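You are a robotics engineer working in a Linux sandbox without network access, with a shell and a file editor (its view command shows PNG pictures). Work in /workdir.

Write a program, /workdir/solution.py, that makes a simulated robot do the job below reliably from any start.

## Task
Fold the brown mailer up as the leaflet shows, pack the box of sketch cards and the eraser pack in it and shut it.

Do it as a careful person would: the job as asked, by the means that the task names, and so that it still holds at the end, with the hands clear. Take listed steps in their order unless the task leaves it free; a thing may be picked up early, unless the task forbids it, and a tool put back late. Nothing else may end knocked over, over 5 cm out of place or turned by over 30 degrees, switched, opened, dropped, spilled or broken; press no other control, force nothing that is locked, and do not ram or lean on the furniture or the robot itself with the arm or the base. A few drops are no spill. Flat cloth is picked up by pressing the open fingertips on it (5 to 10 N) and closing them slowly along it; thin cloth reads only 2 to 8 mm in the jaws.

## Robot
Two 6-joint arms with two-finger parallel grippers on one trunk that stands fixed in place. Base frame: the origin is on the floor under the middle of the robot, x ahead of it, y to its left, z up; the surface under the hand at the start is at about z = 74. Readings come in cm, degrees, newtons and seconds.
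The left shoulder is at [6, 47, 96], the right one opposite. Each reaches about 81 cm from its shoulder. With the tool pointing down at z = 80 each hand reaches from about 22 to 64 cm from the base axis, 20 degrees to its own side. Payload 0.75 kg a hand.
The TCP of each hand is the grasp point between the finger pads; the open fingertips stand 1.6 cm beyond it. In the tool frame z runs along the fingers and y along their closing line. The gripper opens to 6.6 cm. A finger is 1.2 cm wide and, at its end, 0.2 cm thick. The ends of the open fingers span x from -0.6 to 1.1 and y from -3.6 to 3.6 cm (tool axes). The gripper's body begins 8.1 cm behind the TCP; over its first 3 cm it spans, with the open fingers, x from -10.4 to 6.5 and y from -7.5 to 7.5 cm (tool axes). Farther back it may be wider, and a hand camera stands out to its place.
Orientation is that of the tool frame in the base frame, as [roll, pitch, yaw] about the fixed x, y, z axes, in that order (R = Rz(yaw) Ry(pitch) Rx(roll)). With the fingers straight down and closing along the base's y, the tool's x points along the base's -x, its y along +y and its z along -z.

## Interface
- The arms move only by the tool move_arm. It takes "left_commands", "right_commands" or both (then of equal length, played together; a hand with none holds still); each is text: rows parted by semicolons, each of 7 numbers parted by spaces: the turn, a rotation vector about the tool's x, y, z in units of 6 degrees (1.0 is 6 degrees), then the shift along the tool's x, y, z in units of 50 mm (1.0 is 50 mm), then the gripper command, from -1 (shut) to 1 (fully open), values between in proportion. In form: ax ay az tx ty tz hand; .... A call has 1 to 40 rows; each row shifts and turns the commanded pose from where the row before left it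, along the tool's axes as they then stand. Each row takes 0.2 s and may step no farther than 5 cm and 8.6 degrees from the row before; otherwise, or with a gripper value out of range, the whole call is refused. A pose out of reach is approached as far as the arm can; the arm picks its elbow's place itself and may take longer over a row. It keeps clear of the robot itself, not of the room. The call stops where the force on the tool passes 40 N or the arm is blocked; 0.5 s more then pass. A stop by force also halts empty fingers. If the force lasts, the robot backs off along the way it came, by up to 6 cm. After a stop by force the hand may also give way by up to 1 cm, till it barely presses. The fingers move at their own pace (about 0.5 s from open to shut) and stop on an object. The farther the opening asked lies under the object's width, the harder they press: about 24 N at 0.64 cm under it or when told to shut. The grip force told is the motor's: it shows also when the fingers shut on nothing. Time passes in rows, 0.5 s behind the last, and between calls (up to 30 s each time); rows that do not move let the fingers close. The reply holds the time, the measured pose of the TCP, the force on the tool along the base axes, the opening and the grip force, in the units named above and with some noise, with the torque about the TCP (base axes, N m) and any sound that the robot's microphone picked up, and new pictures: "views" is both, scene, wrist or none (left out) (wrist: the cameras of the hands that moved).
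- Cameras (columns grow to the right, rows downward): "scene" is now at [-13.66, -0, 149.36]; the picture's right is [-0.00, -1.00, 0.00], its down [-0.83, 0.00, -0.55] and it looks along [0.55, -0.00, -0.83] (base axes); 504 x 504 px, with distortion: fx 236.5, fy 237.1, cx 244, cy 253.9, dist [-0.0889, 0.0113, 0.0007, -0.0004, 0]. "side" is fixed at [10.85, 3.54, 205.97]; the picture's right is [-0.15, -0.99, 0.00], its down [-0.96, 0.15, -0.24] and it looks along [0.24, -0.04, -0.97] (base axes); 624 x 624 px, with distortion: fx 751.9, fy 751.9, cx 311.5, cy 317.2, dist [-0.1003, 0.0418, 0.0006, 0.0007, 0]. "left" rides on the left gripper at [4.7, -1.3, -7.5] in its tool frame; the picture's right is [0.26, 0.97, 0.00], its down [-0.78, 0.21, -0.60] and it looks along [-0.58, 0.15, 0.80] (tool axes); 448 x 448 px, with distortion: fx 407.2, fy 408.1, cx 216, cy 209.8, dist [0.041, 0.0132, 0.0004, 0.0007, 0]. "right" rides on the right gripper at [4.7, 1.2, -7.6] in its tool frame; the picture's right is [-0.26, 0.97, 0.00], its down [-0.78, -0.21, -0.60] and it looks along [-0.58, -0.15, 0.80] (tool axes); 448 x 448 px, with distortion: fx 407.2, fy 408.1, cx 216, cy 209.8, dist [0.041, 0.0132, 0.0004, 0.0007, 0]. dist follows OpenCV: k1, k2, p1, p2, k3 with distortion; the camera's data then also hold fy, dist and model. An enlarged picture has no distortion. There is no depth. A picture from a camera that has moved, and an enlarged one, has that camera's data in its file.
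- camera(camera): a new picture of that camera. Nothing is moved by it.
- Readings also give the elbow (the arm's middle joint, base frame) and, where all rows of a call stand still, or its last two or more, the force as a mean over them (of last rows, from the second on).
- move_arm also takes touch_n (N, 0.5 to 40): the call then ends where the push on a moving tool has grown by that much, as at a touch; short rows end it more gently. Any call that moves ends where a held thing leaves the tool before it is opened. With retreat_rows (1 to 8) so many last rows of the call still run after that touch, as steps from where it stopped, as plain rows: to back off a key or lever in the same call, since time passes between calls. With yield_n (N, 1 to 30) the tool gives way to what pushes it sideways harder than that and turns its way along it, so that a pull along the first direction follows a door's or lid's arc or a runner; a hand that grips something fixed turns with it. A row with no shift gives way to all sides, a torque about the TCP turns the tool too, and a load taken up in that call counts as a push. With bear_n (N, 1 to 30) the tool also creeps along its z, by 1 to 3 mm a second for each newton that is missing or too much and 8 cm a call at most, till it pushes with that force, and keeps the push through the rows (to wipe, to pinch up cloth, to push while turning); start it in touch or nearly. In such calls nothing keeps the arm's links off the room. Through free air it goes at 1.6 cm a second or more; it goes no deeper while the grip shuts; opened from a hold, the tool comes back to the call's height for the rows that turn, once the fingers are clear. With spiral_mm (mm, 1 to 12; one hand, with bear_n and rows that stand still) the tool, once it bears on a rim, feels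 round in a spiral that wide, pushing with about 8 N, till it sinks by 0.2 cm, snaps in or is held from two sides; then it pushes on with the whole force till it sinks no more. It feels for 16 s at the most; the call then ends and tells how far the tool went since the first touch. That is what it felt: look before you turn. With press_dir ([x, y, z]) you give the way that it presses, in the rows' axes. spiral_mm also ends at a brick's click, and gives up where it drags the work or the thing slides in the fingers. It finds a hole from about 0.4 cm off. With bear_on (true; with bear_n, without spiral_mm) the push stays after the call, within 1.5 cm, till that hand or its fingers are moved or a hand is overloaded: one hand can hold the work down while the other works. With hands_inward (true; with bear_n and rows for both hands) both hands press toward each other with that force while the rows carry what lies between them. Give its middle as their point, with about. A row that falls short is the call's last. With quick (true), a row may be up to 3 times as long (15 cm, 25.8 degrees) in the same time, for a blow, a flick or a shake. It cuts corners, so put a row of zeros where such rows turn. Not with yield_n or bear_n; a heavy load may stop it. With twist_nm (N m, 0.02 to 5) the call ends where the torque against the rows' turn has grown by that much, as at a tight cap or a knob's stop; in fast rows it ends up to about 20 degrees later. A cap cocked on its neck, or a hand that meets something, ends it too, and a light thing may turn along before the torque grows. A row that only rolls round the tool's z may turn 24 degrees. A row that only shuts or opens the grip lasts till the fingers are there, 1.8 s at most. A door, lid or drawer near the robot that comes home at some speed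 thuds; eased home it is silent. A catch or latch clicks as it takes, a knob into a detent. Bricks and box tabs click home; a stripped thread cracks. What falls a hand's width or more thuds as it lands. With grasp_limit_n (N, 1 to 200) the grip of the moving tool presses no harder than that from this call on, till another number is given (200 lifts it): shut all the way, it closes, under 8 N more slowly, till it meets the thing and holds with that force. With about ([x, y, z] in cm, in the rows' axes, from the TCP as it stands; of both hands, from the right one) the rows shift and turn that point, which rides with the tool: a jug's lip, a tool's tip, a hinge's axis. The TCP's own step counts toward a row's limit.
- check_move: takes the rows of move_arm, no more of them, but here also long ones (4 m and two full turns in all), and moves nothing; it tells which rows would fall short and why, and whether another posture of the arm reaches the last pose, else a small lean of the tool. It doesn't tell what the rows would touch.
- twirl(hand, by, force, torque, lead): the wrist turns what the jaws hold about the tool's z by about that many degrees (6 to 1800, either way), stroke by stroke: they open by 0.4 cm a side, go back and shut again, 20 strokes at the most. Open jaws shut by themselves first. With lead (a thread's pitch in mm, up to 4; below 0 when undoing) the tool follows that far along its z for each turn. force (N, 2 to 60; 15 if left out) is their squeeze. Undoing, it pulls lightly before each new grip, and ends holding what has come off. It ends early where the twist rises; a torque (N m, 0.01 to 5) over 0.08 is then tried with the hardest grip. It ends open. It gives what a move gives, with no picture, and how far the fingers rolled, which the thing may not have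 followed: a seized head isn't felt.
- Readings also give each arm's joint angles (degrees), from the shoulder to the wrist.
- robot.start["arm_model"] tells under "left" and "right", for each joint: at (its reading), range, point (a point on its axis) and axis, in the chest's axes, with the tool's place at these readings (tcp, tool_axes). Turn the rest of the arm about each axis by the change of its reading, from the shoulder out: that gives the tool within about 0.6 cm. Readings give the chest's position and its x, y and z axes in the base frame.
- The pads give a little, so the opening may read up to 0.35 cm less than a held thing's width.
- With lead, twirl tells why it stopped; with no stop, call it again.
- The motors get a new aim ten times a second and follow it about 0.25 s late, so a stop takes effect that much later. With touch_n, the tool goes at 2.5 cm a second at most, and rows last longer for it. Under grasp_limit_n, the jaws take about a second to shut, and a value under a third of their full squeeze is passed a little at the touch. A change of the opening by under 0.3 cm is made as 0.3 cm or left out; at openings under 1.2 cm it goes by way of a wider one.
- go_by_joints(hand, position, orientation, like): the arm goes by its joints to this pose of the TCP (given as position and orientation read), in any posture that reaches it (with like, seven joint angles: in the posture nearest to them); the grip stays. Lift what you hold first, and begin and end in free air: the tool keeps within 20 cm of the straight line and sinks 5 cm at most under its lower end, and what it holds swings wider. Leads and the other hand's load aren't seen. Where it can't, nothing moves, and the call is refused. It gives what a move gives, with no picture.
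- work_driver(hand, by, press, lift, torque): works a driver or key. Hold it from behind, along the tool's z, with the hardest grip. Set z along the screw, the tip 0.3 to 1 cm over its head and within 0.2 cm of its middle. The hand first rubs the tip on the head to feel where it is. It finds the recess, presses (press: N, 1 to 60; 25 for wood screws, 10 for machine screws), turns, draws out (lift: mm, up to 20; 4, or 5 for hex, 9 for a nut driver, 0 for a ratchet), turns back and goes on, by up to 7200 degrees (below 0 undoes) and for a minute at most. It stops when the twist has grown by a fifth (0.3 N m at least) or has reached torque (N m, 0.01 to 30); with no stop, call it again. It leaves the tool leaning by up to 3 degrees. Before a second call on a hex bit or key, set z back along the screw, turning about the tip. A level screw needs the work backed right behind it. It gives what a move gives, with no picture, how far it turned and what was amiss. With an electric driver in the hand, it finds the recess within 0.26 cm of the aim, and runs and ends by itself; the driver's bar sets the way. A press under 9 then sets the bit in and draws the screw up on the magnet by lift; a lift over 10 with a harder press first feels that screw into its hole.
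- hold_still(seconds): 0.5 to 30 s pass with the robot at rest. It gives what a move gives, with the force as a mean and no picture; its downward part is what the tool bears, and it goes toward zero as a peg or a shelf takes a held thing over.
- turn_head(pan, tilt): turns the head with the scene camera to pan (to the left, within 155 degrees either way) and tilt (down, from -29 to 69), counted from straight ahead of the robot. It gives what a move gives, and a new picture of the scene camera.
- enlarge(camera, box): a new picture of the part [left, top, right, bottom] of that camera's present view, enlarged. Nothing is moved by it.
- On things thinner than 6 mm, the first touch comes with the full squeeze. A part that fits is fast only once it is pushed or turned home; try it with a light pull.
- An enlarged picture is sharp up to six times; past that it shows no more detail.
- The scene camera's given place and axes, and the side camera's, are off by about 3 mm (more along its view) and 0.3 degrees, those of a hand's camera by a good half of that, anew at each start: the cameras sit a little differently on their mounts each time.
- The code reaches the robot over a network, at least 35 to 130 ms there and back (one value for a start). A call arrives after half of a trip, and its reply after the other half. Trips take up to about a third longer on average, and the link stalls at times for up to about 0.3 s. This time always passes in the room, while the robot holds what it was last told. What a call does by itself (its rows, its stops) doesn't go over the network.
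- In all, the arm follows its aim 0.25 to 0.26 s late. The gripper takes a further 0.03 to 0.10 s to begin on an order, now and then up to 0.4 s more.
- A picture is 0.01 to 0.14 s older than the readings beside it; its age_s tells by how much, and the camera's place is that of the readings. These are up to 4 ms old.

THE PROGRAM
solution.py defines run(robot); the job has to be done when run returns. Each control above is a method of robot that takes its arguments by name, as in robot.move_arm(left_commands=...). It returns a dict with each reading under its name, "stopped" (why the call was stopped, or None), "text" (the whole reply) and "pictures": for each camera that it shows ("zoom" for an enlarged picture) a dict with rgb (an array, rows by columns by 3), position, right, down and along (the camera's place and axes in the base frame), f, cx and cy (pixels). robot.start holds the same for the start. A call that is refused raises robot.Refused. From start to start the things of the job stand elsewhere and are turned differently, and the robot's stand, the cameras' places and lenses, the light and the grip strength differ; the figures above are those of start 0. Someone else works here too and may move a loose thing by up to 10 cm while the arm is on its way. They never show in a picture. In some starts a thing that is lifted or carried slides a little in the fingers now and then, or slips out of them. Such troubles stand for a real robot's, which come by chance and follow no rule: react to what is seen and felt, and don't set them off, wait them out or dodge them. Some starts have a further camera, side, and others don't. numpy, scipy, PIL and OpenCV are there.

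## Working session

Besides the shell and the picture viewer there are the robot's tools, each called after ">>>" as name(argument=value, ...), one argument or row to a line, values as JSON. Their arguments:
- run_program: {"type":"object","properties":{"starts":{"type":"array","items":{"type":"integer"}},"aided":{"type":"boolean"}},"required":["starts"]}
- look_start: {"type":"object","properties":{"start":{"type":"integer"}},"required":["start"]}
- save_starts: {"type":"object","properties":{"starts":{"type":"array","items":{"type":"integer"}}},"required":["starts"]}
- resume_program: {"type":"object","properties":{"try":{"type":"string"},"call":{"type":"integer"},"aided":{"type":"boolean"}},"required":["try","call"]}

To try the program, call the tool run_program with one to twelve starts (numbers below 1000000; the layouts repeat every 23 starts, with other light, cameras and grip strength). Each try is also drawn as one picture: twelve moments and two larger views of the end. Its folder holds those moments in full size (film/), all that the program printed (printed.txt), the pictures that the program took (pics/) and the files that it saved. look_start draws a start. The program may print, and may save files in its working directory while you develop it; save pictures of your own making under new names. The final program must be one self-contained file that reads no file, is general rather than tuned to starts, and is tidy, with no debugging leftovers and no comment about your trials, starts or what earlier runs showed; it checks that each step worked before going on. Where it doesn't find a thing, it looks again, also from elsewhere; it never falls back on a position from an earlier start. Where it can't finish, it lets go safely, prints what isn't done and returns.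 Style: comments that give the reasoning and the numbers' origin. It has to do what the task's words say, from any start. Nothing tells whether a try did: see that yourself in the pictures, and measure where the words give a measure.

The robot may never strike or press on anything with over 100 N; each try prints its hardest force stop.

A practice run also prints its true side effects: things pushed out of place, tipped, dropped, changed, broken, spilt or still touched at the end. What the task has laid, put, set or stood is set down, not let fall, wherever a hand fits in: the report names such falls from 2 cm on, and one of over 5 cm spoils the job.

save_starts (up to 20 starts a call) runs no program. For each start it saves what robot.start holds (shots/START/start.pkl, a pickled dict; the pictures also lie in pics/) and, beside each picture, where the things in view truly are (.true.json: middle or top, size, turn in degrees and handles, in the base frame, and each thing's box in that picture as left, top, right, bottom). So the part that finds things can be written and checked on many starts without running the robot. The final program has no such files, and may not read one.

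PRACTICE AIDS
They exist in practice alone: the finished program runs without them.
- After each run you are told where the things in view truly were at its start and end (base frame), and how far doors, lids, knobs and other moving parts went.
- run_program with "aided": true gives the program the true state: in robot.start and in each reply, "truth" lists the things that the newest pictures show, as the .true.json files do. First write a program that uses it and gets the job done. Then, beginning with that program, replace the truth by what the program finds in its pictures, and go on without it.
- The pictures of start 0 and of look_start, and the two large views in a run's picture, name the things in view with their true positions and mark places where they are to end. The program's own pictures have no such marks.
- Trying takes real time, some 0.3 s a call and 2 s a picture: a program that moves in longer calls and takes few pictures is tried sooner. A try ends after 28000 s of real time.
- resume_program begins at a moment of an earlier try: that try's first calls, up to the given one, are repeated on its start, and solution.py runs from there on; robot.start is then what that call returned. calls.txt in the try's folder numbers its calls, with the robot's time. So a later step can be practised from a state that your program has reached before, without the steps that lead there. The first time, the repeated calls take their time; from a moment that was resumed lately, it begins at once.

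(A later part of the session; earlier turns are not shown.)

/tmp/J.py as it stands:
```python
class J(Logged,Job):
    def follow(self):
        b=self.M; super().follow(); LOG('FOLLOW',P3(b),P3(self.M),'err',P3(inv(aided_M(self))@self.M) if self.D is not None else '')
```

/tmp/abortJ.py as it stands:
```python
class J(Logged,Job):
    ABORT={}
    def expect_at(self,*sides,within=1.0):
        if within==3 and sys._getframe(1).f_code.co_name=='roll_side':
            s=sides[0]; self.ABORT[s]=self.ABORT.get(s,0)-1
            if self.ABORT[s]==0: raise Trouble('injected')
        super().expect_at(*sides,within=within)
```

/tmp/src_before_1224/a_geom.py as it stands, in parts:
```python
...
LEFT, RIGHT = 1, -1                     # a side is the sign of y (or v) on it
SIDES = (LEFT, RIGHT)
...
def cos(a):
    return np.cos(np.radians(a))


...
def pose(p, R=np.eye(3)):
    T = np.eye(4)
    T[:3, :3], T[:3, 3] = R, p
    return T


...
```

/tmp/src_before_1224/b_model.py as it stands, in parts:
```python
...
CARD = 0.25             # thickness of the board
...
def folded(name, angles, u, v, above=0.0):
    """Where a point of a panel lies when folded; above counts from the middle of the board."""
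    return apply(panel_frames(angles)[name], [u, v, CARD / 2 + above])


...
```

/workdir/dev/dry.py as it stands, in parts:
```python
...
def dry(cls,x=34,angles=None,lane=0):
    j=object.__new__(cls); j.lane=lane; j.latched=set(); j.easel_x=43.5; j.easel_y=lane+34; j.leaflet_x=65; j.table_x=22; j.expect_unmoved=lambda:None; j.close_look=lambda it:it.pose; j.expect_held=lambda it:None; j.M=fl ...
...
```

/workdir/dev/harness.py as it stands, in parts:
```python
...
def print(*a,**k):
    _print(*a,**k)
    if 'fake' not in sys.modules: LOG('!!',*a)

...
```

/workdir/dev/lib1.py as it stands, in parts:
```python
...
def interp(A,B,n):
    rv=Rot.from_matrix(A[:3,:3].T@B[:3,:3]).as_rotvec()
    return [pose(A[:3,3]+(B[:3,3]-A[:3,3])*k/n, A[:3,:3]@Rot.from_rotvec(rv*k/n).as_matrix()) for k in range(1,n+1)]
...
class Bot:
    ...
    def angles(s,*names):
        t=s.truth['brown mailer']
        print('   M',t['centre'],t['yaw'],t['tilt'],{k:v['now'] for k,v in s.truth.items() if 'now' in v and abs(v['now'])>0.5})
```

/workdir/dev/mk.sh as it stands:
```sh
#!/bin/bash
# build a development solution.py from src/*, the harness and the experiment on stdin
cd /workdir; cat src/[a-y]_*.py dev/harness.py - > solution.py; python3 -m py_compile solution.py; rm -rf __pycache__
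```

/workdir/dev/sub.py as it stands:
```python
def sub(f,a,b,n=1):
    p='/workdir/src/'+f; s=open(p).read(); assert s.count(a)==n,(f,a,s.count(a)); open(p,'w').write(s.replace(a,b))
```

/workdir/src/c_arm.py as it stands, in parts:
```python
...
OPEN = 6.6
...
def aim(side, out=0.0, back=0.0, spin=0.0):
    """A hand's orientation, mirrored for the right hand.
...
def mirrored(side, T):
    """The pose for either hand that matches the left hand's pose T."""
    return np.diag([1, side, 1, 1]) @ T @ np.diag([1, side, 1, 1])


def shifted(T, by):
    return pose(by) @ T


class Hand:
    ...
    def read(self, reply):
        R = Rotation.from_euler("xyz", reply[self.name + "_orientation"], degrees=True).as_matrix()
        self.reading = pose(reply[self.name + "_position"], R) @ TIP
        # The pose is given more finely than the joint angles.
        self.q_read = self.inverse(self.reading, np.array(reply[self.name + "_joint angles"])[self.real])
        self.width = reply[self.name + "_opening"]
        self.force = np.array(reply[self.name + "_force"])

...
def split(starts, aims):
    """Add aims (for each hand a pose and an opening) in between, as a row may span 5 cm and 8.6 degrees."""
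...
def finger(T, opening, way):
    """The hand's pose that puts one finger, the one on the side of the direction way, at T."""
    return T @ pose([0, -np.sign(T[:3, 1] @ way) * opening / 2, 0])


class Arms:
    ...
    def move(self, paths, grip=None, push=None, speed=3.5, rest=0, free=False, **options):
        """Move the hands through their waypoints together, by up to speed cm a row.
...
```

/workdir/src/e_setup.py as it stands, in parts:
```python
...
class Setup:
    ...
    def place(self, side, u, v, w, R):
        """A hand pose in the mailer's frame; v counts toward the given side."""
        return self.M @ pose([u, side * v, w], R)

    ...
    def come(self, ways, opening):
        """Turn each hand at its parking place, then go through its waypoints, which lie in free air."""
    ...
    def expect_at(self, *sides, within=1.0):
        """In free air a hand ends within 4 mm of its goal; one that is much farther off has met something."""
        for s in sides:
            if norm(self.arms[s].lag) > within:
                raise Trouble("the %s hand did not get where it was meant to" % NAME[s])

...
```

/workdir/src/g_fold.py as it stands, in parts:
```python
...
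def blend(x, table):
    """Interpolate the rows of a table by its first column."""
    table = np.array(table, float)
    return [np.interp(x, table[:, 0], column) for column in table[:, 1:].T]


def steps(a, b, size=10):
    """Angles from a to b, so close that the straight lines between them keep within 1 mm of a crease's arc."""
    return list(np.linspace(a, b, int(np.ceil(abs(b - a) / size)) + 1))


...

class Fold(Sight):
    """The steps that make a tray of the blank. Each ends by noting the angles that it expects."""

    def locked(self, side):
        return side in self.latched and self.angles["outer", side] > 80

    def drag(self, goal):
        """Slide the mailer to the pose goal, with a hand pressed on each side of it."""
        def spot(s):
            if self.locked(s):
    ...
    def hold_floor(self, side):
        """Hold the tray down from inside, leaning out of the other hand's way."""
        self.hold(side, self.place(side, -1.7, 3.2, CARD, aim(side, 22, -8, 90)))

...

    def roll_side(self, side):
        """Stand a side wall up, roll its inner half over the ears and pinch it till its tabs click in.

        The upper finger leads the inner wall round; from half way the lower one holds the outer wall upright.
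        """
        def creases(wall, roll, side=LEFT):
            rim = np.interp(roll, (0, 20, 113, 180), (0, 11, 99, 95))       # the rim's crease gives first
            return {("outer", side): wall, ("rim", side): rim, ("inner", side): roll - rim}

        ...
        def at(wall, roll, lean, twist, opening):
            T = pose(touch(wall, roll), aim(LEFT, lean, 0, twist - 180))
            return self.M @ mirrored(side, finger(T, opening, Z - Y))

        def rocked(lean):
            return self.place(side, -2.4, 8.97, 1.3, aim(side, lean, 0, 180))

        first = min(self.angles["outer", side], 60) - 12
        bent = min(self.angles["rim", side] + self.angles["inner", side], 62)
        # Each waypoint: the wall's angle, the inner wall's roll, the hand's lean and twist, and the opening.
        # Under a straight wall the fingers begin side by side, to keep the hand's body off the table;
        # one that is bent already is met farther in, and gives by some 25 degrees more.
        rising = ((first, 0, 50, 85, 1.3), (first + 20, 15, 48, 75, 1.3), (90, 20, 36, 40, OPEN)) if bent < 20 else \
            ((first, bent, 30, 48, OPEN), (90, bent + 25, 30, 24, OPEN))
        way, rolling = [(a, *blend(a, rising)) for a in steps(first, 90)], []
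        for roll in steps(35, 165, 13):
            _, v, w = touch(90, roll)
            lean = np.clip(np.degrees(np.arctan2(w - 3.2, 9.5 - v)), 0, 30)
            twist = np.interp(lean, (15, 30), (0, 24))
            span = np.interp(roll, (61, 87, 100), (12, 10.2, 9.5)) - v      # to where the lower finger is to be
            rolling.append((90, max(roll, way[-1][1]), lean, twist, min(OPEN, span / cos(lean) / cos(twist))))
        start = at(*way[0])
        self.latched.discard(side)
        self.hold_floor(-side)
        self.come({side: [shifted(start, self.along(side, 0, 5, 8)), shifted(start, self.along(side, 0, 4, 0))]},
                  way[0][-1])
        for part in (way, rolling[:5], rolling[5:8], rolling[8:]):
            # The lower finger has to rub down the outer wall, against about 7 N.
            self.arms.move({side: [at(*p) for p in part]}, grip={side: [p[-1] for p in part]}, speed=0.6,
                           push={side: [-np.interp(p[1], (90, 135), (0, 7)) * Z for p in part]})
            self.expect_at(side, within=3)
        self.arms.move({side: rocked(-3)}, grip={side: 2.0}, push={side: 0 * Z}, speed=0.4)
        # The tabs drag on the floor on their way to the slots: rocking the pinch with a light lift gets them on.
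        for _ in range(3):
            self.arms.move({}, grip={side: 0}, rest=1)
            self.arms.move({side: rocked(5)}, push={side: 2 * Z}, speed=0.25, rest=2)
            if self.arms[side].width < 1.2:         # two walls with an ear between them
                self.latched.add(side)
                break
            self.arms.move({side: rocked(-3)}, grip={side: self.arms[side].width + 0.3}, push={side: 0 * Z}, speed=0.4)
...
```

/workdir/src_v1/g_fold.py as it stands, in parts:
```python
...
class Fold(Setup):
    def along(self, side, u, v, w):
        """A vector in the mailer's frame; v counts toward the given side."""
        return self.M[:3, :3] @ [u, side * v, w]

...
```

```bash
cd /workdir; python3 - <<'EOF'
exec(open('dev/sub.py').read())
sub('g_fold.py','''        bent = min(self.angles["rim", side] + self.angles["inner", side], 62)
        # Each waypoint: the wall's angle, the inner wall's roll, the hand's lean and twist, and the opening.
        # Under a straight wall the fingers begin side by side, to keep the hand's body off the table;
        # one that is bent already is met farther in, and gives by some 25 degrees more.
        rising = ((first, 0, 50, 85, 1.3), (first + 20, 15, 48, 75, 1.3), (90, 20, 36, 40, OPEN)) if bent < 20 else \\
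            ((first, bent, 30, 48, OPEN), (90, bent + 25, 30, 24, OPEN))
        way, rolling = [(a, *blend(a, rising)) for a in steps(first, 90)], []
        for roll in steps(35, 165, 13):
''','''        bent = self.angles["rim", side] + self.angles["inner", side]
        # Each waypoint: the wall's angle, the inner wall's roll, the hand's lean and twist, and the opening.
        if bent < 20:           # the fingers begin side by side, to keep the hand's body off the table
            rising = (first, 0, 50, 85, 1.3), (first + 20, 15, 48, 75, 1.3), (90, 20, 36, 40, OPEN)
        elif bent < 85:         # a wall that is bent already is met farther in, and gives by some 25 degrees more
            rising = (first, min(bent, 62), 30, 48, OPEN), (90, min(bent, 62) + 25, 30, 24, OPEN)
        else:                   # it has sprung back from a full roll, and the lower finger has to stand it up
            rising = (first, bent, 58, 0, 5.4), (90, bent, 15, 0, 4.9)
        way, rolling = [(a, *blend(a, rising)) for a in steps(first, 90)], []
        for roll in np.maximum(steps(35, 165, 13), way[-1][1]):
''')
sub('g_fold.py','rolling.append((90, max(roll, way[-1][1]), lean,','rolling.append((90, roll, lean,')
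EOF
python3 dev/dry.py <<'EOF' 2>&1 | cut -c1-220
up={'back':90,'front':90}; ears={**up,**{(n+' ear',s):90 for n in('front','back') for s in SIDES}}
for s,lane in ((LEFT,0),(LEFT,-5.5),(RIGHT,0),(RIGHT,-5.5)):
  for ou,rim,inn in ((50,48,54),(42,40,47)):
    print('--',s,lane,ou,rim,inn)
    j=dry(Job,39.5,{**ears,('outer',s):ou,('rim',s):rim,('inner',s):inn},lane); ONLY[:]=['reach','limit','pitch','table','plate','HH','jump','rail','d405']
    j.roll_side(s)
EOF
(cat /tmp/J.py; echo "def run(robot): play_stages(load_at(robot,J,'084_start80','s6',218),7,7)") | dev/mk.sh
```

```text
-- 1 0 50 48 54
roll_side:1565< [19] l:limit6=-43.0@18
roll_side:1565< [7] l:limit6=-43.2@1
roll_side:1565< [7] l:limit6=-57.1@6 HH/rail/cam=0.6@6
roll_side:1565< [5] l:limit6=-57.0@0 HH/rail/cam=0.7@0
roll_side:1568< [2] l:limit6=-57.9@1 HH/rail/cam=1.4@0
roll_side:1571< [2] l:limit6=-57.9@0 HH/rail/cam=1.4@0
roll_side:1572< [6] l:limit6=-56.6@0 HH/rail/cam=1.7@0
roll_side:1577< [8] l:limit6=-59.6@5 HH/rail/cam=0.9@6
roll_side:1578< [3] l:limit6=-55.9@0 HH/rail/cam=1.9@0
roll_side:1579< [2] l:limit6=-55.9@0 HH/rail/cam=1.9@0
leave:927<roll_side [11] l:limit6=-55.9@0 HH/rail/cam=2.1@0
-- 1 0 42 40 47
roll_side:1565< [19] l:limit6=-43.1@18
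roll_side:1565< [10] l:limit6=-43.2@0
roll_side:1565< [11] l:limit6=-57.1@10 HH/rail/cam=0.6@10
roll_side:1565< [5] l:limit6=-57.0@0 HH/rail/cam=0.7@0
roll_side:1568< [2] l:limit6=-57.9@1 HH/rail/cam=1.4@0
roll_side:1571< [2] l:limit6=-57.9@0 HH/rail/cam=1.4@0
roll_side:1572< [6] l:limit6=-56.6@0 HH/rail/cam=1.7@0
roll_side:1577< [8] l:limit6=-59.6@5 HH/rail/cam=0.9@6
roll_side:1578< [3] l:limit6=-55.9@0 HH/rail/cam=1.9@0
roll_side:1579< [2] l:limit6=-55.9@0 HH/rail/cam=1.9@0
leave:927<roll_side [11] l:limit6=-55.9@0 HH/rail/cam=2.1@0
-- 1 -5.5 50 48 54
roll_side:1565< [19] l:limit6=-49.8@18
roll_side:1565< [7] l:limit6=-51.8@2
roll_side:1565< [7] l:limit6=-60.6@6 HH/rail/cam=0.6@6
roll_side:1565< [5] l:limit6=-60.5@0 HH/rail/cam=0.7@0
roll_side:1568< [2] l:limit6=-61.1@1 HH/rail/cam=1.4@0
roll_side:1571< [2] l:limit6=-61.1@0 HH/rail/cam=1.4@0
roll_side:1572< [6] l:limit6=-60.2@0 HH/rail/cam=1.7@0
roll_side:1577< [8] l:limit6=-62.3@5 HH/rail/cam=0.9@6
roll_side:1578< [3] l:limit6=-59.7@0 HH/rail/cam=1.9@0
roll_side:1579< [2] l:limit6=-59.7@0 HH/rail/cam=1.9@0
leave:927<roll_side [12] l:limit6=-59.7@0 HH/rail/cam=2.1@0
-- 1 -5.5 42 40 47
roll_side:1565< [19] l:limit6=-49.8@18
roll_side:1565< [10] l:limit6=-51.2@2
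roll_side:1565< [11] l:limit6=-60.6@10 HH/rail/cam=0.6@10
roll_side:1565< [5] l:limit6=-60.5@0 HH/rail/cam=0.7@0
roll_side:1568< [2] l:limit6=-61.1@1 HH/rail/cam=1.4@0
roll_side:1571< [2] l:limit6=-61.1@0 HH/rail/cam=1.4@0
roll_side:1572< [6] l:limit6=-60.2@0 HH/rail/cam=1.7@0
roll_side:1577< [8] l:limit6=-62.3@5 HH/rail/cam=0.9@6
roll_side:1578< [3] l:limit6=-59.7@0 HH/rail/cam=1.9@0
roll_side:1579< [2] l:limit6=-59.7@0 HH/rail/cam=1.9@0
leave:927<roll_side [12] l:limit6=-59.7@0 HH/rail/cam=2.1@0
-- -1 0 50 48 54
roll_side:1565< [19] r:limit6=-43.0@18
roll_side:1565< [7] r:limit6=-43.3@1
roll_side:1565< [7] r:limit6=-57.1@6 HH/cam/rail=0.9@6
roll_side:1565< [5] r:limit6=-57.0@0 HH/cam/rail=0.9@0
roll_side:1568< [2] r:limit6=-58.0@1 HH/cam/rail=1.7@0
roll_side:1571< [2] r:limit6=-58.0@0 HH/cam/rail=1.7@0
roll_side:1572< [6] r:limit6=-56.7@0 HH/cam/rail=2.1@0
roll_side:1577< [8] r:limit6=-59.6@5 HH/cam/rail=1.3@6
roll_side:1578< [3] r:limit6=-56.0@0 HH/cam/rail=2.2@0
roll_side:1579< [2] r:limit6=-56.0@0 HH/cam/rail=2.2@0
leave:927<roll_side [11] r:limit6=-56.0@0 HH/cam/rail=2.4@0
-- -1 0 42 40 47
roll_side:1565< [19] r:limit6=-43.1@18
roll_side:1565< [10] r:limit6=-43.2@0
roll_side:1565< [11] r:limit6=-57.1@10 HH/cam/rail=0.9@10
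roll_side:1565< [5] r:limit6=-57.0@0 HH/cam/rail=0.9@0
roll_side:1568< [2] r:limit6=-58.0@1 HH/cam/rail=1.7@0
roll_side:1571< [2] r:limit6=-58.0@0 HH/cam/rail=1.7@0
roll_side:1572< [6] r:limit6=-56.7@0 HH/cam/rail=2.1@0
roll_side:1577< [8] r:limit6=-59.6@5 HH/cam/rail=1.3@6
roll_side:1578< [3] r:limit6=-56.0@0 HH/cam/rail=2.2@0
roll_side:1579< [2] r:limit6=-56.0@0 HH/cam/rail=2.2@0
leave:927<roll_side [11] r:limit6=-56.0@0 HH/cam/rail=2.4@0
-- -1 -5.5 50 48 54
roll_side:1565< [19] r:limit6=-35.1@18
roll_side:1565< [7] r:limit6=-34.8@0
roll_side:1565< [7] r:limit6=-52.9@6 HH/cam/rail=0.9@6
roll_side:1565< [5] r:limit6=-52.8@0 HH/cam/rail=0.9@0
roll_side:1568< [2] r:limit6=-54.1@1 HH/cam/rail=1.7@0
roll_side:1571< [2] r:limit6=-54.1@0 HH/cam/rail=1.7@0
roll_side:1572< [6] r:limit6=-52.4@0 HH/cam/rail=2.1@0
roll_side:1577< [8] r:limit6=-56.4@5 HH/cam/rail=1.3@6
roll_side:1578< [3] r:limit6=-51.5@0 HH/cam/rail=2.2@0
roll_side:1579< [2] r:limit6=-51.5@0 HH/cam/rail=2.2@0
leave:927<roll_side [10] r:limit6=-51.5@0 HH/cam/rail=2.4@0
-- -1 -5.5 42 40 47
roll_side:1565< [19] r:limit6=-35.4@18
roll_side:1565< [10] r:limit6=-34.7@0
roll_side:1565< [11] r:limit6=-52.9@10 HH/cam/rail=0.9@10
roll_side:1565< [5] r:limit6=-52.8@0 HH/cam/rail=0.9@0
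roll_side:1568< [2] r:limit6=-54.1@1 HH/cam/rail=1.7@0
roll_side:1571< [2] r:limit6=-54.1@0 HH/cam/rail=1.7@0
roll_side:1572< [6] r:limit6=-52.4@0 HH/cam/rail=2.1@0
roll_side:1577< [8] r:limit6=-56.4@5 HH/cam/rail=1.3@6
roll_side:1578< [3] r:limit6=-51.5@0 HH/cam/rail=2.2@0
roll_side:1579< [2] r:limit6=-51.5@0 HH/cam/rail=2.2@0
leave:927<roll_side [10] r:limit6=-51.5@0 HH/cam/rail=2.4@0
```

```bash
cd /workdir; cat > /tmp/rollC.py <<'EOF'
up={'back':90,'front':90}; ears={**up,**{(n+' ear',s):90 for n in('front','back') for s in SIDES}}
for s,lane in ((LEFT,0),(LEFT,-5.5),(RIGHT,0),(RIGHT,-5.5)):
  for ou,rim,inn in ((50,48,54),(42,40,47),(37,0,0),(50,30,30)):
    j=dry(Job,39.5,{**ears,('outer',s):ou,('rim',s):rim,('inner',s):inn},lane); ONLY[:]=['reach','limit','pitch','table','plate','jump','d405','Oul/','Our/']
    Qs=[]; mv=j.arms.move
    def m(*a,**k):
        r=mv(*a,**k); Qs.append(j.arms[s].q_goal[5]); return r
    j.arms.move=m; ONLY[:]=['reach','limit','pitch','table','plate','jump']
    j.roll_side(s); print('--',s,lane,ou,rim,inn,np.round(Qs[2:8]),j.arms[s].limits[5])
EOF
sed -i 's/rising = (first, bent, 58, 0, 5.4), (90, bent, 15, 0, 4.9)/rising = (first, bent, 58, 30, 6.2), (90, bent, 15, 0, 4.9)/' src/g_fold.py; python3 dev/dry.py < /tmp/rollC.py 2>&1 | cut -c1-200 | head -40
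```

```text
m:7<come [28] l:limit6=-40.6@26
m:7<roll_side [19] l:limit6=-40.2@0
-- 1 0 50 48 54 [-216. -142. -142. -128. -129. -127.] [-175.  175.]
m:7<come [28] l:limit6=-41.7@26
m:7<roll_side [19] l:limit6=-41.3@0
-- 1 0 42 40 47 [-217. -142. -149. -128. -129. -127.] [-175.  175.]
-- 1 0 37 0 0 [-154. -146. -149. -128. -129. -127.] [-175.  175.]
-- 1 0 50 30 30 [-145. -149. -149. -128. -129. -127.] [-175.  175.]
m:7<come [29] l:limit6=-36.6@27
m:7<roll_side [19] l:limit6=-36.1@0
-- 1 -5.5 50 48 54 [-212. -135. -133. -124. -125. -124.] [-175.  175.]
m:7<come [29] l:limit6=-38.1@27
m:7<roll_side [19] l:limit6=-37.7@0
-- 1 -5.5 42 40 47 [-213. -135. -137. -124. -125. -124.] [-175.  175.]
-- 1 -5.5 37 0 0 [-150. -135. -137. -124. -125. -124.] [-175.  175.]
-- 1 -5.5 50 30 30 [-134. -137. -137. -124. -125. -124.] [-175.  175.]
m:7<come [28] r:limit6=-40.5@26
m:7<roll_side [19] r:limit6=-40.2@0
-- -1 0 50 48 54 [-216. -142. -142. -128. -129. -127.] [-175.  175.]
m:7<come [28] r:limit6=-41.6@26
m:7<roll_side [19] r:limit6=-41.3@0
-- -1 0 42 40 47 [-217. -142. -149. -128. -129. -127.] [-175.  175.]
-- -1 0 37 0 0 [-154. -146. -149. -128. -129. -127.] [-175.  175.]
-- -1 0 50 30 30 [-144. -149. -149. -128. -129. -127.] [-175.  175.]
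m:7<come [28] r:limit6=-43.4@26
m:7<roll_side [19] r:limit6=-43.2@0
-- -1 -5.5 50 48 54 [-218. -150. -152. -132. -133. -131.] [-175.  175.]
m:7<come [28] r:limit6=-44.1@26
m:7<roll_side [19] r:limit6=-43.9@0
-- -1 -5.5 42 40 47 [-219. -150. -161. -132. -133. -131.] [-175.  175.]
-- -1 -5.5 37 0 0 [-156. -156. -161. -132. -133. -131.] [-175.  175.]
-- -1 -5.5 50 30 30 [-154. -161. -161. -132. -133. -131.] [-175.  175.]
```

```bash
cd /workdir; python3 - <<'EOF'
p='src/g_fold.py'; s=open(p).read(); a=s.index('    def roll_side(self, side):')
s=s[:a]+'''    def lead_side(self, side, states):
        """Lead a side wall by the upper finger; a state is what leading() takes."""
        # The lower finger has to rub down the outer wall, against about 7 N.
        self.arms.move({side: [self.M @ mirrored(side, leading(*state)) for state in states]}, speed=0.6,
                       grip={side: [state[-1] for state in states]},
                       push={side: [-np.interp(state[1], (90, 135), (0, 7)) * Z for state in states]})
        self.expect_at(side, within=3)

    def stand_side(self, side):
        """Stand a side wall upright, with the fingers astride it; returns how far its inner half is rolled by then."""
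        wall, bent = min(self.angles["outer", side], 60), self.angles["rim", side] + self.angles["inner", side]
        if bent > 85:
            # It has sprung back from a full roll. The lower finger pushes; the upper one passes beyond its edge.
            start, end = (finger(self.place(side, -4.6, v, w, aim(side, lean, 0, twist - 180)), OPEN, side * Y)
                          for v, w, lean, twist in ((9.8 + 5.7 * cos(wall), 2.9, 18, 10), (9.6, 3.8, 30, 24)))
            self.come({side: [start @ pose(-10 * Z), start @ pose(-5.5 * Z)]}, OPEN)
            self.arms.move({side: [start, end]}, speed=0.6)
            self.expect_at(side, within=2)
            return bent
        first, bent = wall - 12, min(bent, 62)
        if bent < 20:           # the fingers begin side by side, to keep the hand's body off the table
            rising = (first, 0, 50, 85, 1.3), (first + 20, 15, 48, 75, 1.3), (90, 20, 36, 40, OPEN)
        else:                   # a wall that is bent already is met farther in, and gives by some 25 degrees more
            rising = (first, bent, 30, 48, OPEN), (90, bent + 25, 30, 24, OPEN)
        start = self.M @ mirrored(side, leading(*rising[0]))
        self.come({side: [shifted(start, self.along(side, 0, 5, 8)), shifted(start, self.along(side, 0, 4, 0))]},
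                  rising[0][-1])
        self.lead_side(side, [(a, *blend(a, rising)) for a in steps(first, 90)])
        return rising[-1][1]

    def roll_side(self, side):
        """Stand a side wall up, roll its inner half over the ears and pinch it till its tabs click in.

        The upper finger leads the inner wall round; from half way the lower one holds the outer wall upright.
        """
        def state(roll):
            _, v, w = lead_point(90, roll)
            lean = np.clip(np.degrees(np.arctan2(w - 3.2, 9.5 - v)), 0, 30)
            twist = np.interp(lean, (15, 30), (0, 24))
            span = np.interp(roll, (61, 87, 100), (12, 10.2, 9.5)) - v      # to where the lower finger is to be
            return 90, roll, lean, twist, min(OPEN, span / cos(lean) / cos(twist))

        def rocked(lean):
            return self.place(side, -2.4, 8.97, 1.3, aim(side, lean, 0, 180))

        self.latched.discard(side)
        self.hold_floor(-side)
        rolls = np.maximum(steps(35, 165, 13), self.stand_side(side))
        for part in np.split(rolls, [5, 8]):
            self.lead_side(side, [state(roll) for roll in part])
'''+s[s.index('        self.arms.move({side: rocked(-3)}, grip={side: 2.0}'):]
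s=s.replace('''class Fold(Sight):
''','''def lead_point(wall, roll):
    """Where a finger leads the left inner wall, which is rolled in from the outer one by the angle roll.

    Half way it leads nearer to the crease, so that the lower finger passes 2 cm outside the rim.
    """
    rim = np.interp(roll, (0, 20, 113, 180), (0, 11, 99, 95))       # the rim's crease gives first
    angles = {("outer", LEFT): wall, ("rim", LEFT): rim, ("inner", LEFT): roll - rim}
    radius = np.interp(roll, (20, 35, 87, 113), (4.1, 3.5, 3.5, 4.1))
    return folded(("inner", LEFT), angles, -2.4, 15.3 + radius, -CARD)


def leading(wall, roll, lean, twist, opening):
    """The left hand with its upper finger at that point; the twist keeps the wrist's last joint within its range."""
    return finger(pose(lead_point(wall, roll), aim(LEFT, lean, 0, twist - 180)), opening, Z - Y)


class Fold(Sight):
''')
open(p,'w').write(s)
EOF
sed -n '/def roll_side/,$p' src/g_fold.py | tail -22; python3 dev/dry.py < /tmp/rollC.py 2>&1 | cut -c1-200 | head -40
python3 dev/dry.py <<'EOF' 2>&1 | cut -c1-220
up={'back':90,'front':90}; ears={**up,**{(n+' ear',s):90 for n in('front','back') for s in SIDES}}
for s,lane in ((LEFT,0),(RIGHT,0)):
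  for ou,rim,inn in ((50,33,69),(42,40,47)):
    print('--',s,lane,ou,rim,inn)
    j=dry(Job,39.5,{**ears,('outer',s):ou,('rim',s):rim,('inner',s):inn},lane); j.arms.quiet=True; j.hold_floor(-s); j.arms.quiet=False
    j.stand_side(s)
EOF
```

```text
        self.latched.discard(side)
        self.hold_floor(-side)
        rolls = np.maximum(steps(35, 165, 13), self.stand_side(side))
        for part in np.split(rolls, [5, 8]):
            self.lead_side(side, [state(roll) for roll in part])
        self.arms.move({side: rocked(-3)}, grip={side: 2.0}, push={side: 0 * Z}, speed=0.4)
        # The tabs drag on the floor on their way to the slots: rocking the pinch with a light lift gets them on.
        for _ in range(3):
            self.arms.move({}, grip={side: 0}, rest=1)
            self.arms.move({side: rocked(5)}, push={side: 2 * Z}, speed=0.25, rest=2)
            if self.arms[side].width < 1.2:         # two walls with an ear between them
                self.latched.add(side)
                break
            self.arms.move({side: rocked(-3)}, grip={side: self.arms[side].width + 0.3}, push={side: 0 * Z}, speed=0.4)
        self.arms.move({side: rocked(-6)}, push={side: -6 * Z}, speed=0.25, rest=2)
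        self.arms.move({side: rocked(0)}, grip={side: 1.6}, push={side: 0 * Z}, rest=2)
        self.arms.move({}, grip={side: 3}, rest=1)
        self.leave({side: [rocked(0) @ pose(-10 * Z)]})
        self.unhold(-side)
        self.angles.update({("outer", side): 89.5, ("rim", side): 84, ("inner", side): 95})


-- 1 0 50 48 54 [-139. -146. -142. -128. -129. -127.] [-175.  175.]
-- 1 0 42 40 47 [-140. -146. -149. -128. -129. -127.] [-175.  175.]
-- 1 0 37 0 0 [-154. -146. -149. -128. -129. -127.] [-175.  175.]
-- 1 0 50 30 30 [-145. -149. -149. -128. -129. -127.] [-175.  175.]
-- 1 -5.5 50 48 54 [-131. -134. -133. -124. -125. -124.] [-175.  175.]
-- 1 -5.5 42 40 47 [-132. -134. -137. -124. -125. -124.] [-175.  175.]
-- 1 -5.5 37 0 0 [-150. -135. -137. -124. -125. -124.] [-175.  175.]
-- 1 -5.5 50 30 30 [-134. -137. -137. -124. -125. -124.] [-175.  175.]
-- -1 0 50 48 54 [-139. -146. -142. -128. -129. -127.] [-175.  175.]
-- -1 0 42 40 47 [-140. -146. -149. -128. -129. -127.] [-175.  175.]
-- -1 0 37 0 0 [-154. -146. -149. -128. -129. -127.] [-175.  175.]
-- -1 0 50 30 30 [-144. -149. -149. -128. -129. -127.] [-175.  175.]
-- -1 -5.5 50 48 54 [-148. -158. -152. -132. -133. -131.] [-175.  175.]
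-- -1 -5.5 42 40 47 [-149. -158. -161. -132. -133. -131.] [-175.  175.]
-- -1 -5.5 37 0 0 [-156. -156. -161. -132. -133. -131.] [-175.  175.]
-- -1 -5.5 50 30 30 [-154. -161. -161. -132. -133. -131.] [-175.  175.]
-- 1 0 50 33 69
stand_side:1552< [17] l:Inl/f=-0.6@16 l:Oul/f=-0.0@12 l:Rml/f=-0.5@12
-- 1 0 42 40 47
stand_side:1552< [18] l:Rml/f=-0.2@12 l:Inl/f=-0.7@17
-- -1 0 50 33 69
stand_side:1552< [17] r:Inr/f=-0.6@16 r:Our/f=-0.0@12 r:Rmr/f=-0.5@12
-- -1 0 42 40 47
stand_side:1552< [18] r:Rmr/f=-0.2@12 r:Inr/f=-0.7@17
```

```bash
cd /workdir; sed -i "s/=='roll_side'/=='lead_side'/" /tmp/abortJ.py; grep "saved s6" runs/082_start69/log.txt; (cat /tmp/abortJ.py; echo "def run(robot):
    J.ABORT.update({LEFT:4,RIGHT:4}); play_stages(load(robot,J,'082_start69','s6'),7,8)") | dev/mk.sh
```

```text
saved s6 call 177 t 511.9
```

>>> resume_program(
  try="082_start69",
  call=177,
  aided=true,
)

```text
start 69: the program ran to its end; ended at 867 s after 154 calls; force stops 1, the hardest at 40 N; side effects: none; picture: runs/085_start69/film.png
truly, at the start (base frame, cm): brown mailer middle [31.8, -3.1, 74.1], turned -107.0 degrees; box of sketch cards middle [51.7, -25.3, 74.9], turned 31.0 degrees; brown mailer inside top [32.2, -3.2, 74.3], turned -107.0 degrees; eraser pack middle [53.6, 14.7, 74.9], turned -160.0 degrees; brown mailer left front ear middle [27.1, 10.4, 74.1], turned to -0.0 degrees (shut 90.0, open 0.0); brown mailer right outer wall middle [28.3, -14.6, 74.1], turned to -0.0 degrees (shut 90.0, open 0.0); brown mailer left outer wall middle [35.3, 8.4, 74.1], turned to -0.0 degrees (shut 90.0, open 0.0); brown mailer front wall middle [23.6, -0.7, 74.1], turned to 0.0 degrees (shut 90.0, open 0.0); brown mailer right back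 ear middle [36.5, -16.7, 74.1], turned to 0.0 degrees (shut 90.0, open 0.0); brown mailer right wall top middle [27.5, -17.5, 74.1], turned to 0.0 degrees (shut 90.0, open 0.0); brown mailer left wall top middle [36.1, 11.2, 74.1], turned to 0.0 degrees (shut 90.0, open 0.0); brown mailer right inner wall middle [26.6, -20.3, 74.1], turned to 0.0 degrees (shut 90.0, open 0.0); brown mailer left inner wall middle [37.0, 14.0, 74.1], turned to 0.0 degrees (shut 90.0, open 0.0); brown mailer back wall middle [40.0, -5.6, 74.1], turned to -0.0 degrees (shut 90.0, open 0.0); brown mailer right front ear middle [20.4, -11.8, 74.1], turned to -0.0 degrees (shut 90.0, open 0.0); brown mailer right lid wing middle [45.3, -17.8, 74.1], turned to 0.0 degrees (shut 90.0, open 0.0)
truly, at the end (base frame, cm): brown mailer middle [40.9, -5.6, 74.1], turned -90.0 degrees; box of sketch cards middle [50.1, -43.3, 74.9], turned -24.0 degrees; brown mailer inside top [41.3, -5.6, 74.3], turned -90.0 degrees; eraser pack middle [27.7, 27.4, 74.9], turned 80.0 degrees; brown mailer right lid wing middle [47.1, -15.7, 85.3], turned to 0.0 degrees (shut 90.0, open 0.0); brown mailer tuck flap middle [47.3, -5.5, 93.2], turned to 0.0 degrees (shut 90.0, open 0.0); board clip middle [45.8, 34.5, 77.9], turned -90.0 degrees; stump cup middle [34.0, 41.0, 77.0], turned -80.0 degrees; brown mailer right front ear middle [37.5, -14.4, 76.8], turned to 93.2 degrees (shut 90.0, open 0.0); brown mailer right inner wall middle [40.9, -23.5, 74.2], turned to -0.0 degrees (shut 90.0, open 0.0); brown mailer left inner wall middle [40.8, 6.8, 81.3], turned to 56.8 degrees (shut 90.0, open 0.0); brown mailer right wall top middle [40.9, -20.5, 74.2], turned to 0.1 degrees (shut 90.0, open 0.0); drawing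 board middle [53.0, 38.5, 82.2], turned -90.0 degrees; brown mailer lid middle [47.1, -5.5, 85.2], turned to 0.2 degrees (shut 90.0, open 0.0); brown mailer left lid wing middle [47.1, 4.6, 85.3], turned to 0.0 degrees (shut 90.0, open 0.0); brown mailer right back ear middle [44.3, -14.4, 76.8], turned to 93.2 degrees (shut 90.0, open 0.0)
truly, parts that move: brown mailer left front ear turns from 90 (shut) to 0 (open) degrees: -0 at the start, -46.3 to 172 on the way, 89.9 at the end; brown mailer right outer wall turns from 90 (shut) to 0 (open) degrees: -0 at the start, -0.5 to 2 on the way, 0.4 at the end; brown mailer left outer wall turns from 90 (shut) to 0 (open) degrees: -0 at the start, -0.1 to 91.2 on the way, 51.7 at the end; brown mailer front wall turns from 90 (shut) to 0 (open) degrees: 0 at the start, 0 to 154 on the way, 88 at the end; brown mailer right back ear turns from 90 (shut) to 0 (open) degrees: 0 at the start, -47.9 to 172 on the way, 93.2 at the end; brown mailer right wall top turns from 90 (shut) to 0 (open) degrees: 0 at the start, 0 to 0.3 on the way, 0.1 at the end; brown mailer left wall top turns from 90 (shut) to 0 (open) degrees: 0 at the start, -41 to 98.5 on the way, -2.6 at the end; brown mailer right inner wall turns from 90 (shut) to 0 (open) degrees: 0 at the start, 0 to 0.1 on the way, -0 at the end
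Looking again, as injected.
Looking again, as a move was cut short: stopped in row 3 (left hand): the force on the tool passed its limit at 40 N (the readings are from after the stop); the commanded pose is now the measured one.
Looking again, as the left hand did not get where it was meant to.
NOT DONE: a step did not work in 7 tries
```

```bash
cd /workdir; cut -c1-170 runs/085_start69/log.txt | grep -v -E "withdraw|leave|park|lift_side|hold" | head -80
```

```text
==== stage 7
LOOK #190 t541 (39.43 -5.54 -1.2) err (-0.14 0.03 0.3) tilt 0 misfit [0.1] front=90 Oul=37 Inl=2
  #194 come:934<stand_side | l -2.9 22.4 4.3 lag -0.1 0.2 -0.2 F -2 2 2 o1.30
  #195 lead_side:1539<stand_side | l -4.1 10.4 8.5 lag -0.4 -0.3 0.1 F -3 5 1 o6.55
  #196 lead_side:1539<roll_side | l -3.2 7.7 5.0 lag -0.5 -0.0 -0.4 F -1 3 3 o6.32
  #197 lead_side:1539<roll_side | l -2.3 7.6 2.4 lag -0.1 -0.3 0.8 F -2 4 3 o4.21
  #198 lead_side:1539<roll_side | l -2.6 8.4 1.4 lag 0.2 -0.0 0.1 F 2 -4 8 o2.34
!! Looking again, as injected.
LOOK #208 t591 (39.50 -5.36 -1.6) err (-0.07 0.01 -0.2) tilt 0 misfit [0.2] Oul=51 Rml=48 Inl=40
  #212 come:934<stand_side | l -4.0 12.2 9.0 lag -0.0 -0.2 0.1 F -2 3 1 o6.55
  #213 stand_side:1552<roll_side | l -3.1 7.8 5.0 lag -0.2 -0.8 0.3 F -4 9 9 o6.60
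  #214 lead_side:1539<roll_side | l -3.1 8.4 4.8 lag -0.6 -0.7 -0.2 F 0 4 5 o6.45
  #215 lead_side:1539<roll_side | l -2.0 8.0 2.4 lag -0.4 -0.6 0.8 F -3 5 3 o4.73
  #216 lead_side:1539<roll_side | l -1.9 8.0 2.3 lag -0.5 0.4 -0.8 F 4 -8 10 o4.71
  #217 roll_side:1586<lock_side | l -1.9 8.0 2.3 lag -0.5 0.9 -1.0 F -2 0 6 o4.71
  #218 roll_side:1589<lock_side | l -1.9 8.0 2.3 lag -0.5 0.9 -1.0 F -1 -1 6 o4.71
  #219 roll_side:1590<lock_side | l -1.9 8.2 2.4 lag -0.5 0.8 -1.1 F 5 -8 2 o4.71
  #220 roll_side:1594<lock_side | l -2.1 9.3 1.2 lag -0.3 -0.3 0.1 F -3 6 1 o5.02
  #221 roll_side:1589<lock_side | l -2.1 9.2 1.3 lag -0.3 -0.2 -0.0 F -0 1 8 o3.59
  #222 roll_side:1590<lock_side | l -2.1 9.2 1.5 lag -0.3 -0.2 -0.2 F 2 -4 -0 o3.59
  #223 roll_side:1594<lock_side | l -2.1 9.2 1.3 lag -0.3 -0.3 0.0 F -3 6 2 o3.90
  #224 roll_side:1589<lock_side | l -2.0 9.2 1.3 lag -0.4 -0.2 0.0 F -1 2 4 o3.59
  #225 roll_side:1590<lock_side | l -2.0 9.2 1.4 lag -0.4 -0.2 -0.1 F 4 -3 -1 o3.59
  #226 roll_side:1594<lock_side | l -2.0 9.3 1.2 lag -0.4 -0.4 0.1 F -4 7 1 o3.90
  #227 roll_side:1595<lock_side | l -2.3 9.6 0.5 lag -0.1 -0.6 0.8 F -3 6 4 o3.87
  #228 roll_side:1596<lock_side | l -2.3 9.6 0.5 lag -0.1 -0.6 0.8 F 5 -6 -4 o2.81
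  #229 roll_side:1597<lock_side | l -2.2 9.5 0.6 lag -0.2 -0.6 0.7 F 2 -2 -3 o2.81
LOOK #232 t647 (39.86 -5.33 -1.0) err (-0.13 0.04 0.2) tilt 0 misfit [0.0] Oul=49 Rml=40 Inl=38/53
  #236 come:934<stand_side | l -4.6 19.4 6.4 lag -0.2 -0.2 0.0 F 0 0 2 o6.60
  #237 lead_side:1539<stand_side | l -4.4 6.7 7.1 lag 0.6 1.1 -2.5 F -16 16 28 o6.60
  #238 lead_side:1539<roll_side | l -4.4 6.8 7.0 lag 0.7 0.9 -2.4 F -17 19 29 o6.37
   keys ['stopped', 'text', 't', "left joints allow a turn about the tool's z of", 'chest position', 'chest axes', 'head pan, tilt', 'stops so far', 'stopped in row 3 (le
   >> stopped in row 3 (left hand): the force on the tool passed its limit at 40 N (the readings are from after the stop); the commanded pose is now the measured one
  #239 lead_side:1539<roll_side | l -4.2 6.8 6.9 lag 0.0 0.0 0.0 F 2 1 4 o6.16
!! Looking again, as a move was cut short: stopped in row 3 (left hand): the force on the tool passed its limit at 40 N (the readings are from after the stop); the comman
LOOK #251 t691 (40.58 -6.96 0.1) err (-0.11 0.08 0.1) tilt 0 misfit [0.0] Oul=51 Rml=48 Inl=53
  #252 come:934<drag | l -2.3 3.9 1.7 lag 0.6 0.6 -0.5 F -2 -0 8 o0.00 | r 0.5 -12.8 1.5 lag -0.5 -0.2 -0.2 F -0 -0 2 o0.00
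!! Looking again, as the left hand did not get where it was meant to.
LOOK #262 t723 (40.15 -6.17 0.2) err (-0.15 0.11 0.3) tilt 0 misfit [0.2] Oul=40 BEl=91
  #266 come:934<stand_side | l -4.0 13.0 8.7 lag -0.1 -0.2 0.5 F -2 4 1 o6.60
  #267 stand_side:1552<roll_side | l -3.2 7.8 4.8 lag -0.0 -0.8 0.5 F -6 11 8 o6.60
   keys ['stopped', 'text', 't', "left joints allow a turn about the tool's z of", 'chest position', 'chest axes', 'head pan, tilt', 'stops so far', 'stopped in row 8 (le
   >> stopped in row 8 (left hand): the held thing left the tool; the commanded pose is now the measured one
  #270 lead_side:1539<roll_side | l -2.6 8.0 3.2 lag -0.2 -0.9 0.9 F -2 5 -3 o4.94
  #271 lead_side:1539<roll_side | l -2.1 8.0 2.5 lag -0.3 -0.6 0.7 F -5 7 2 o4.84
  #272 lead_side:1539<roll_side | l -2.0 8.9 1.8 lag -0.4 -0.4 -0.3 F 1 -1 10 o4.73
  #273 roll_side:1586<lock_side | l -1.9 8.8 1.8 lag -0.5 0.2 -0.5 F -2 3 4 o4.73
  #274 roll_side:1589<lock_side | l -1.9 8.8 1.8 lag -0.5 0.2 -0.5 F -1 2 4 o4.73
  #275 roll_side:1590<lock_side | l -1.9 8.9 1.9 lag -0.5 0.1 -0.6 F 2 -4 0 o4.73
  #276 roll_side:1594<lock_side | l -2.0 9.1 1.5 lag -0.4 -0.1 -0.2 F -4 6 2 o5.02
  #277 roll_side:1589<lock_side | l -2.0 9.1 1.6 lag -0.4 -0.1 -0.3 F -1 4 3 o3.72
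  #278 roll_side:1590<lock_side | l -2.1 8.9 1.7 lag -0.3 0.1 -0.4 F 3 -4 -1 o3.51
  #279 roll_side:1594<lock_side | l -2.0 9.0 1.5 lag -0.4 -0.0 -0.2 F -4 7 1 o3.82
  #280 roll_side:1589<lock_side | l -2.0 9.0 1.5 lag -0.4 -0.1 -0.2 F -0 4 4 o3.54
  #281 roll_side:1590<lock_side | l -2.1 9.0 1.6 lag -0.3 -0.1 -0.3 F 3 -6 -0 o3.54
  #282 roll_side:1594<lock_side | l -2.0 9.1 1.5 lag -0.4 -0.1 -0.2 F -4 7 1 o3.85
  #283 roll_side:1595<lock_side | l -2.1 9.4 0.7 lag -0.3 -0.5 0.6 F -5 7 4 o3.90
  #284 roll_side:1596<lock_side | l -2.1 9.3 0.8 lag -0.3 -0.4 0.5 F 4 -5 -4 o3.82
  #285 roll_side:1597<lock_side | l -2.1 9.3 0.8 lag -0.3 -0.3 0.5 F 4 -5 -5 o3.82
   keys ['stopped', 'text', 't', "left joints allow a turn about the tool's z of", 'chest position', 'chest axes', 'head pan, tilt', 'stops so far', 'stopped in row 4 (le
   >> stopped in row 4 (left hand): the held thing left the tool; the commanded pose is now the measured one
LOOK #290 t782 (40.11 -5.89 0.2) err (-0.08 0.03 -0.1) tilt 0 misfit [0.2] Oul=48 Rml=40 Inl=36/56
  #296 come:934<stand_side | l -4.9 19.9 6.0 lag 0.1 -0.5 0.3 F 1 1 2 o6.55
  #297 lead_side:1539<stand_side | l -3.9 8.0 4.2 lag 0.1 -0.2 0.4 F -4 5 3 o6.58
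  #298 lead_side:1539<roll_side | l -3.8 8.0 4.1 lag 0.2 -0.3 0.5 F -3 5 1 o6.58
  #299 lead_side:1539<roll_side | l -2.8 7.8 1.8 lag 0.4 -0.5 1.3 F -3 6 1 o4.34
  #300 lead_side:1539<roll_side | l -2.8 8.8 0.3 lag 0.4 -0.4 1.2 F 4 -7 2 o2.13
  #301 roll_side:1586<lock_side | l -2.8 8.8 0.9 lag 0.4 0.1 0.4 F -3 5 -0 o2.16
  #302 roll_side:1589<lock_side | l -2.6 9.2 0.9 lag 0.2 -0.3 0.4 F -2 6 5 o0.83
  #303 roll_side:1590<lock_side | l -2.6 9.2 0.9 lag 0.2 -0.2 0.4 F 4 -5 -1 o0.86
  #304 roll_side:1595<lock_side | l -2.6 9.3 0.8 lag 0.2 -0.3 0.5 F -6 9 10 o0.88
  #305 roll_side:1596<lock_side | l -2.7 9.1 0.4 lag 0.3 -0.1 0.9 F 5 -8 -3 o1.61
  #306 roll_side:1597<lock_side | l -2.7 9.1 0.5 lag 0.3 -0.1 0.8 F 4 -8 -4 o3.02
LOOK #309 t823 (40.47 -5.60 -0.2) err (-0.11 0.02 0.2) tilt 0 misfit [0.0] Oul=49 Rml=56 Inl=44
  #313 come:934<stand_side | l -4.1 12.3 8.8 lag 0.0 -0.1 0.4 F -4 3 0 o6.58
  #314 stand_side:1552<roll_side | l -3.4 7.7 5.0 lag 0.1 -0.7 0.3 F -5 8 7 o6.60
   keys ['stopped', 'text', 't', "left joints allow a turn about the tool's z of", 'chest position', 'chest axes', 'head pan, tilt', 'stops so far', 'stopped in row 7 (le
   >> stopped in row 7 (left hand): the held thing left the tool; the commanded pose is now the measured one
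  #317 lead_side:1539<roll_side | l -2.7 8.1 3.3 lag -0.3 -0.9 0.8 F -4 7 -4 o5.04
  #318 lead_side:1539<roll_side | l -2.4 7.6 2.7 lag -0.0 -0.3 0.4 F -4 6 2 o4.32
```

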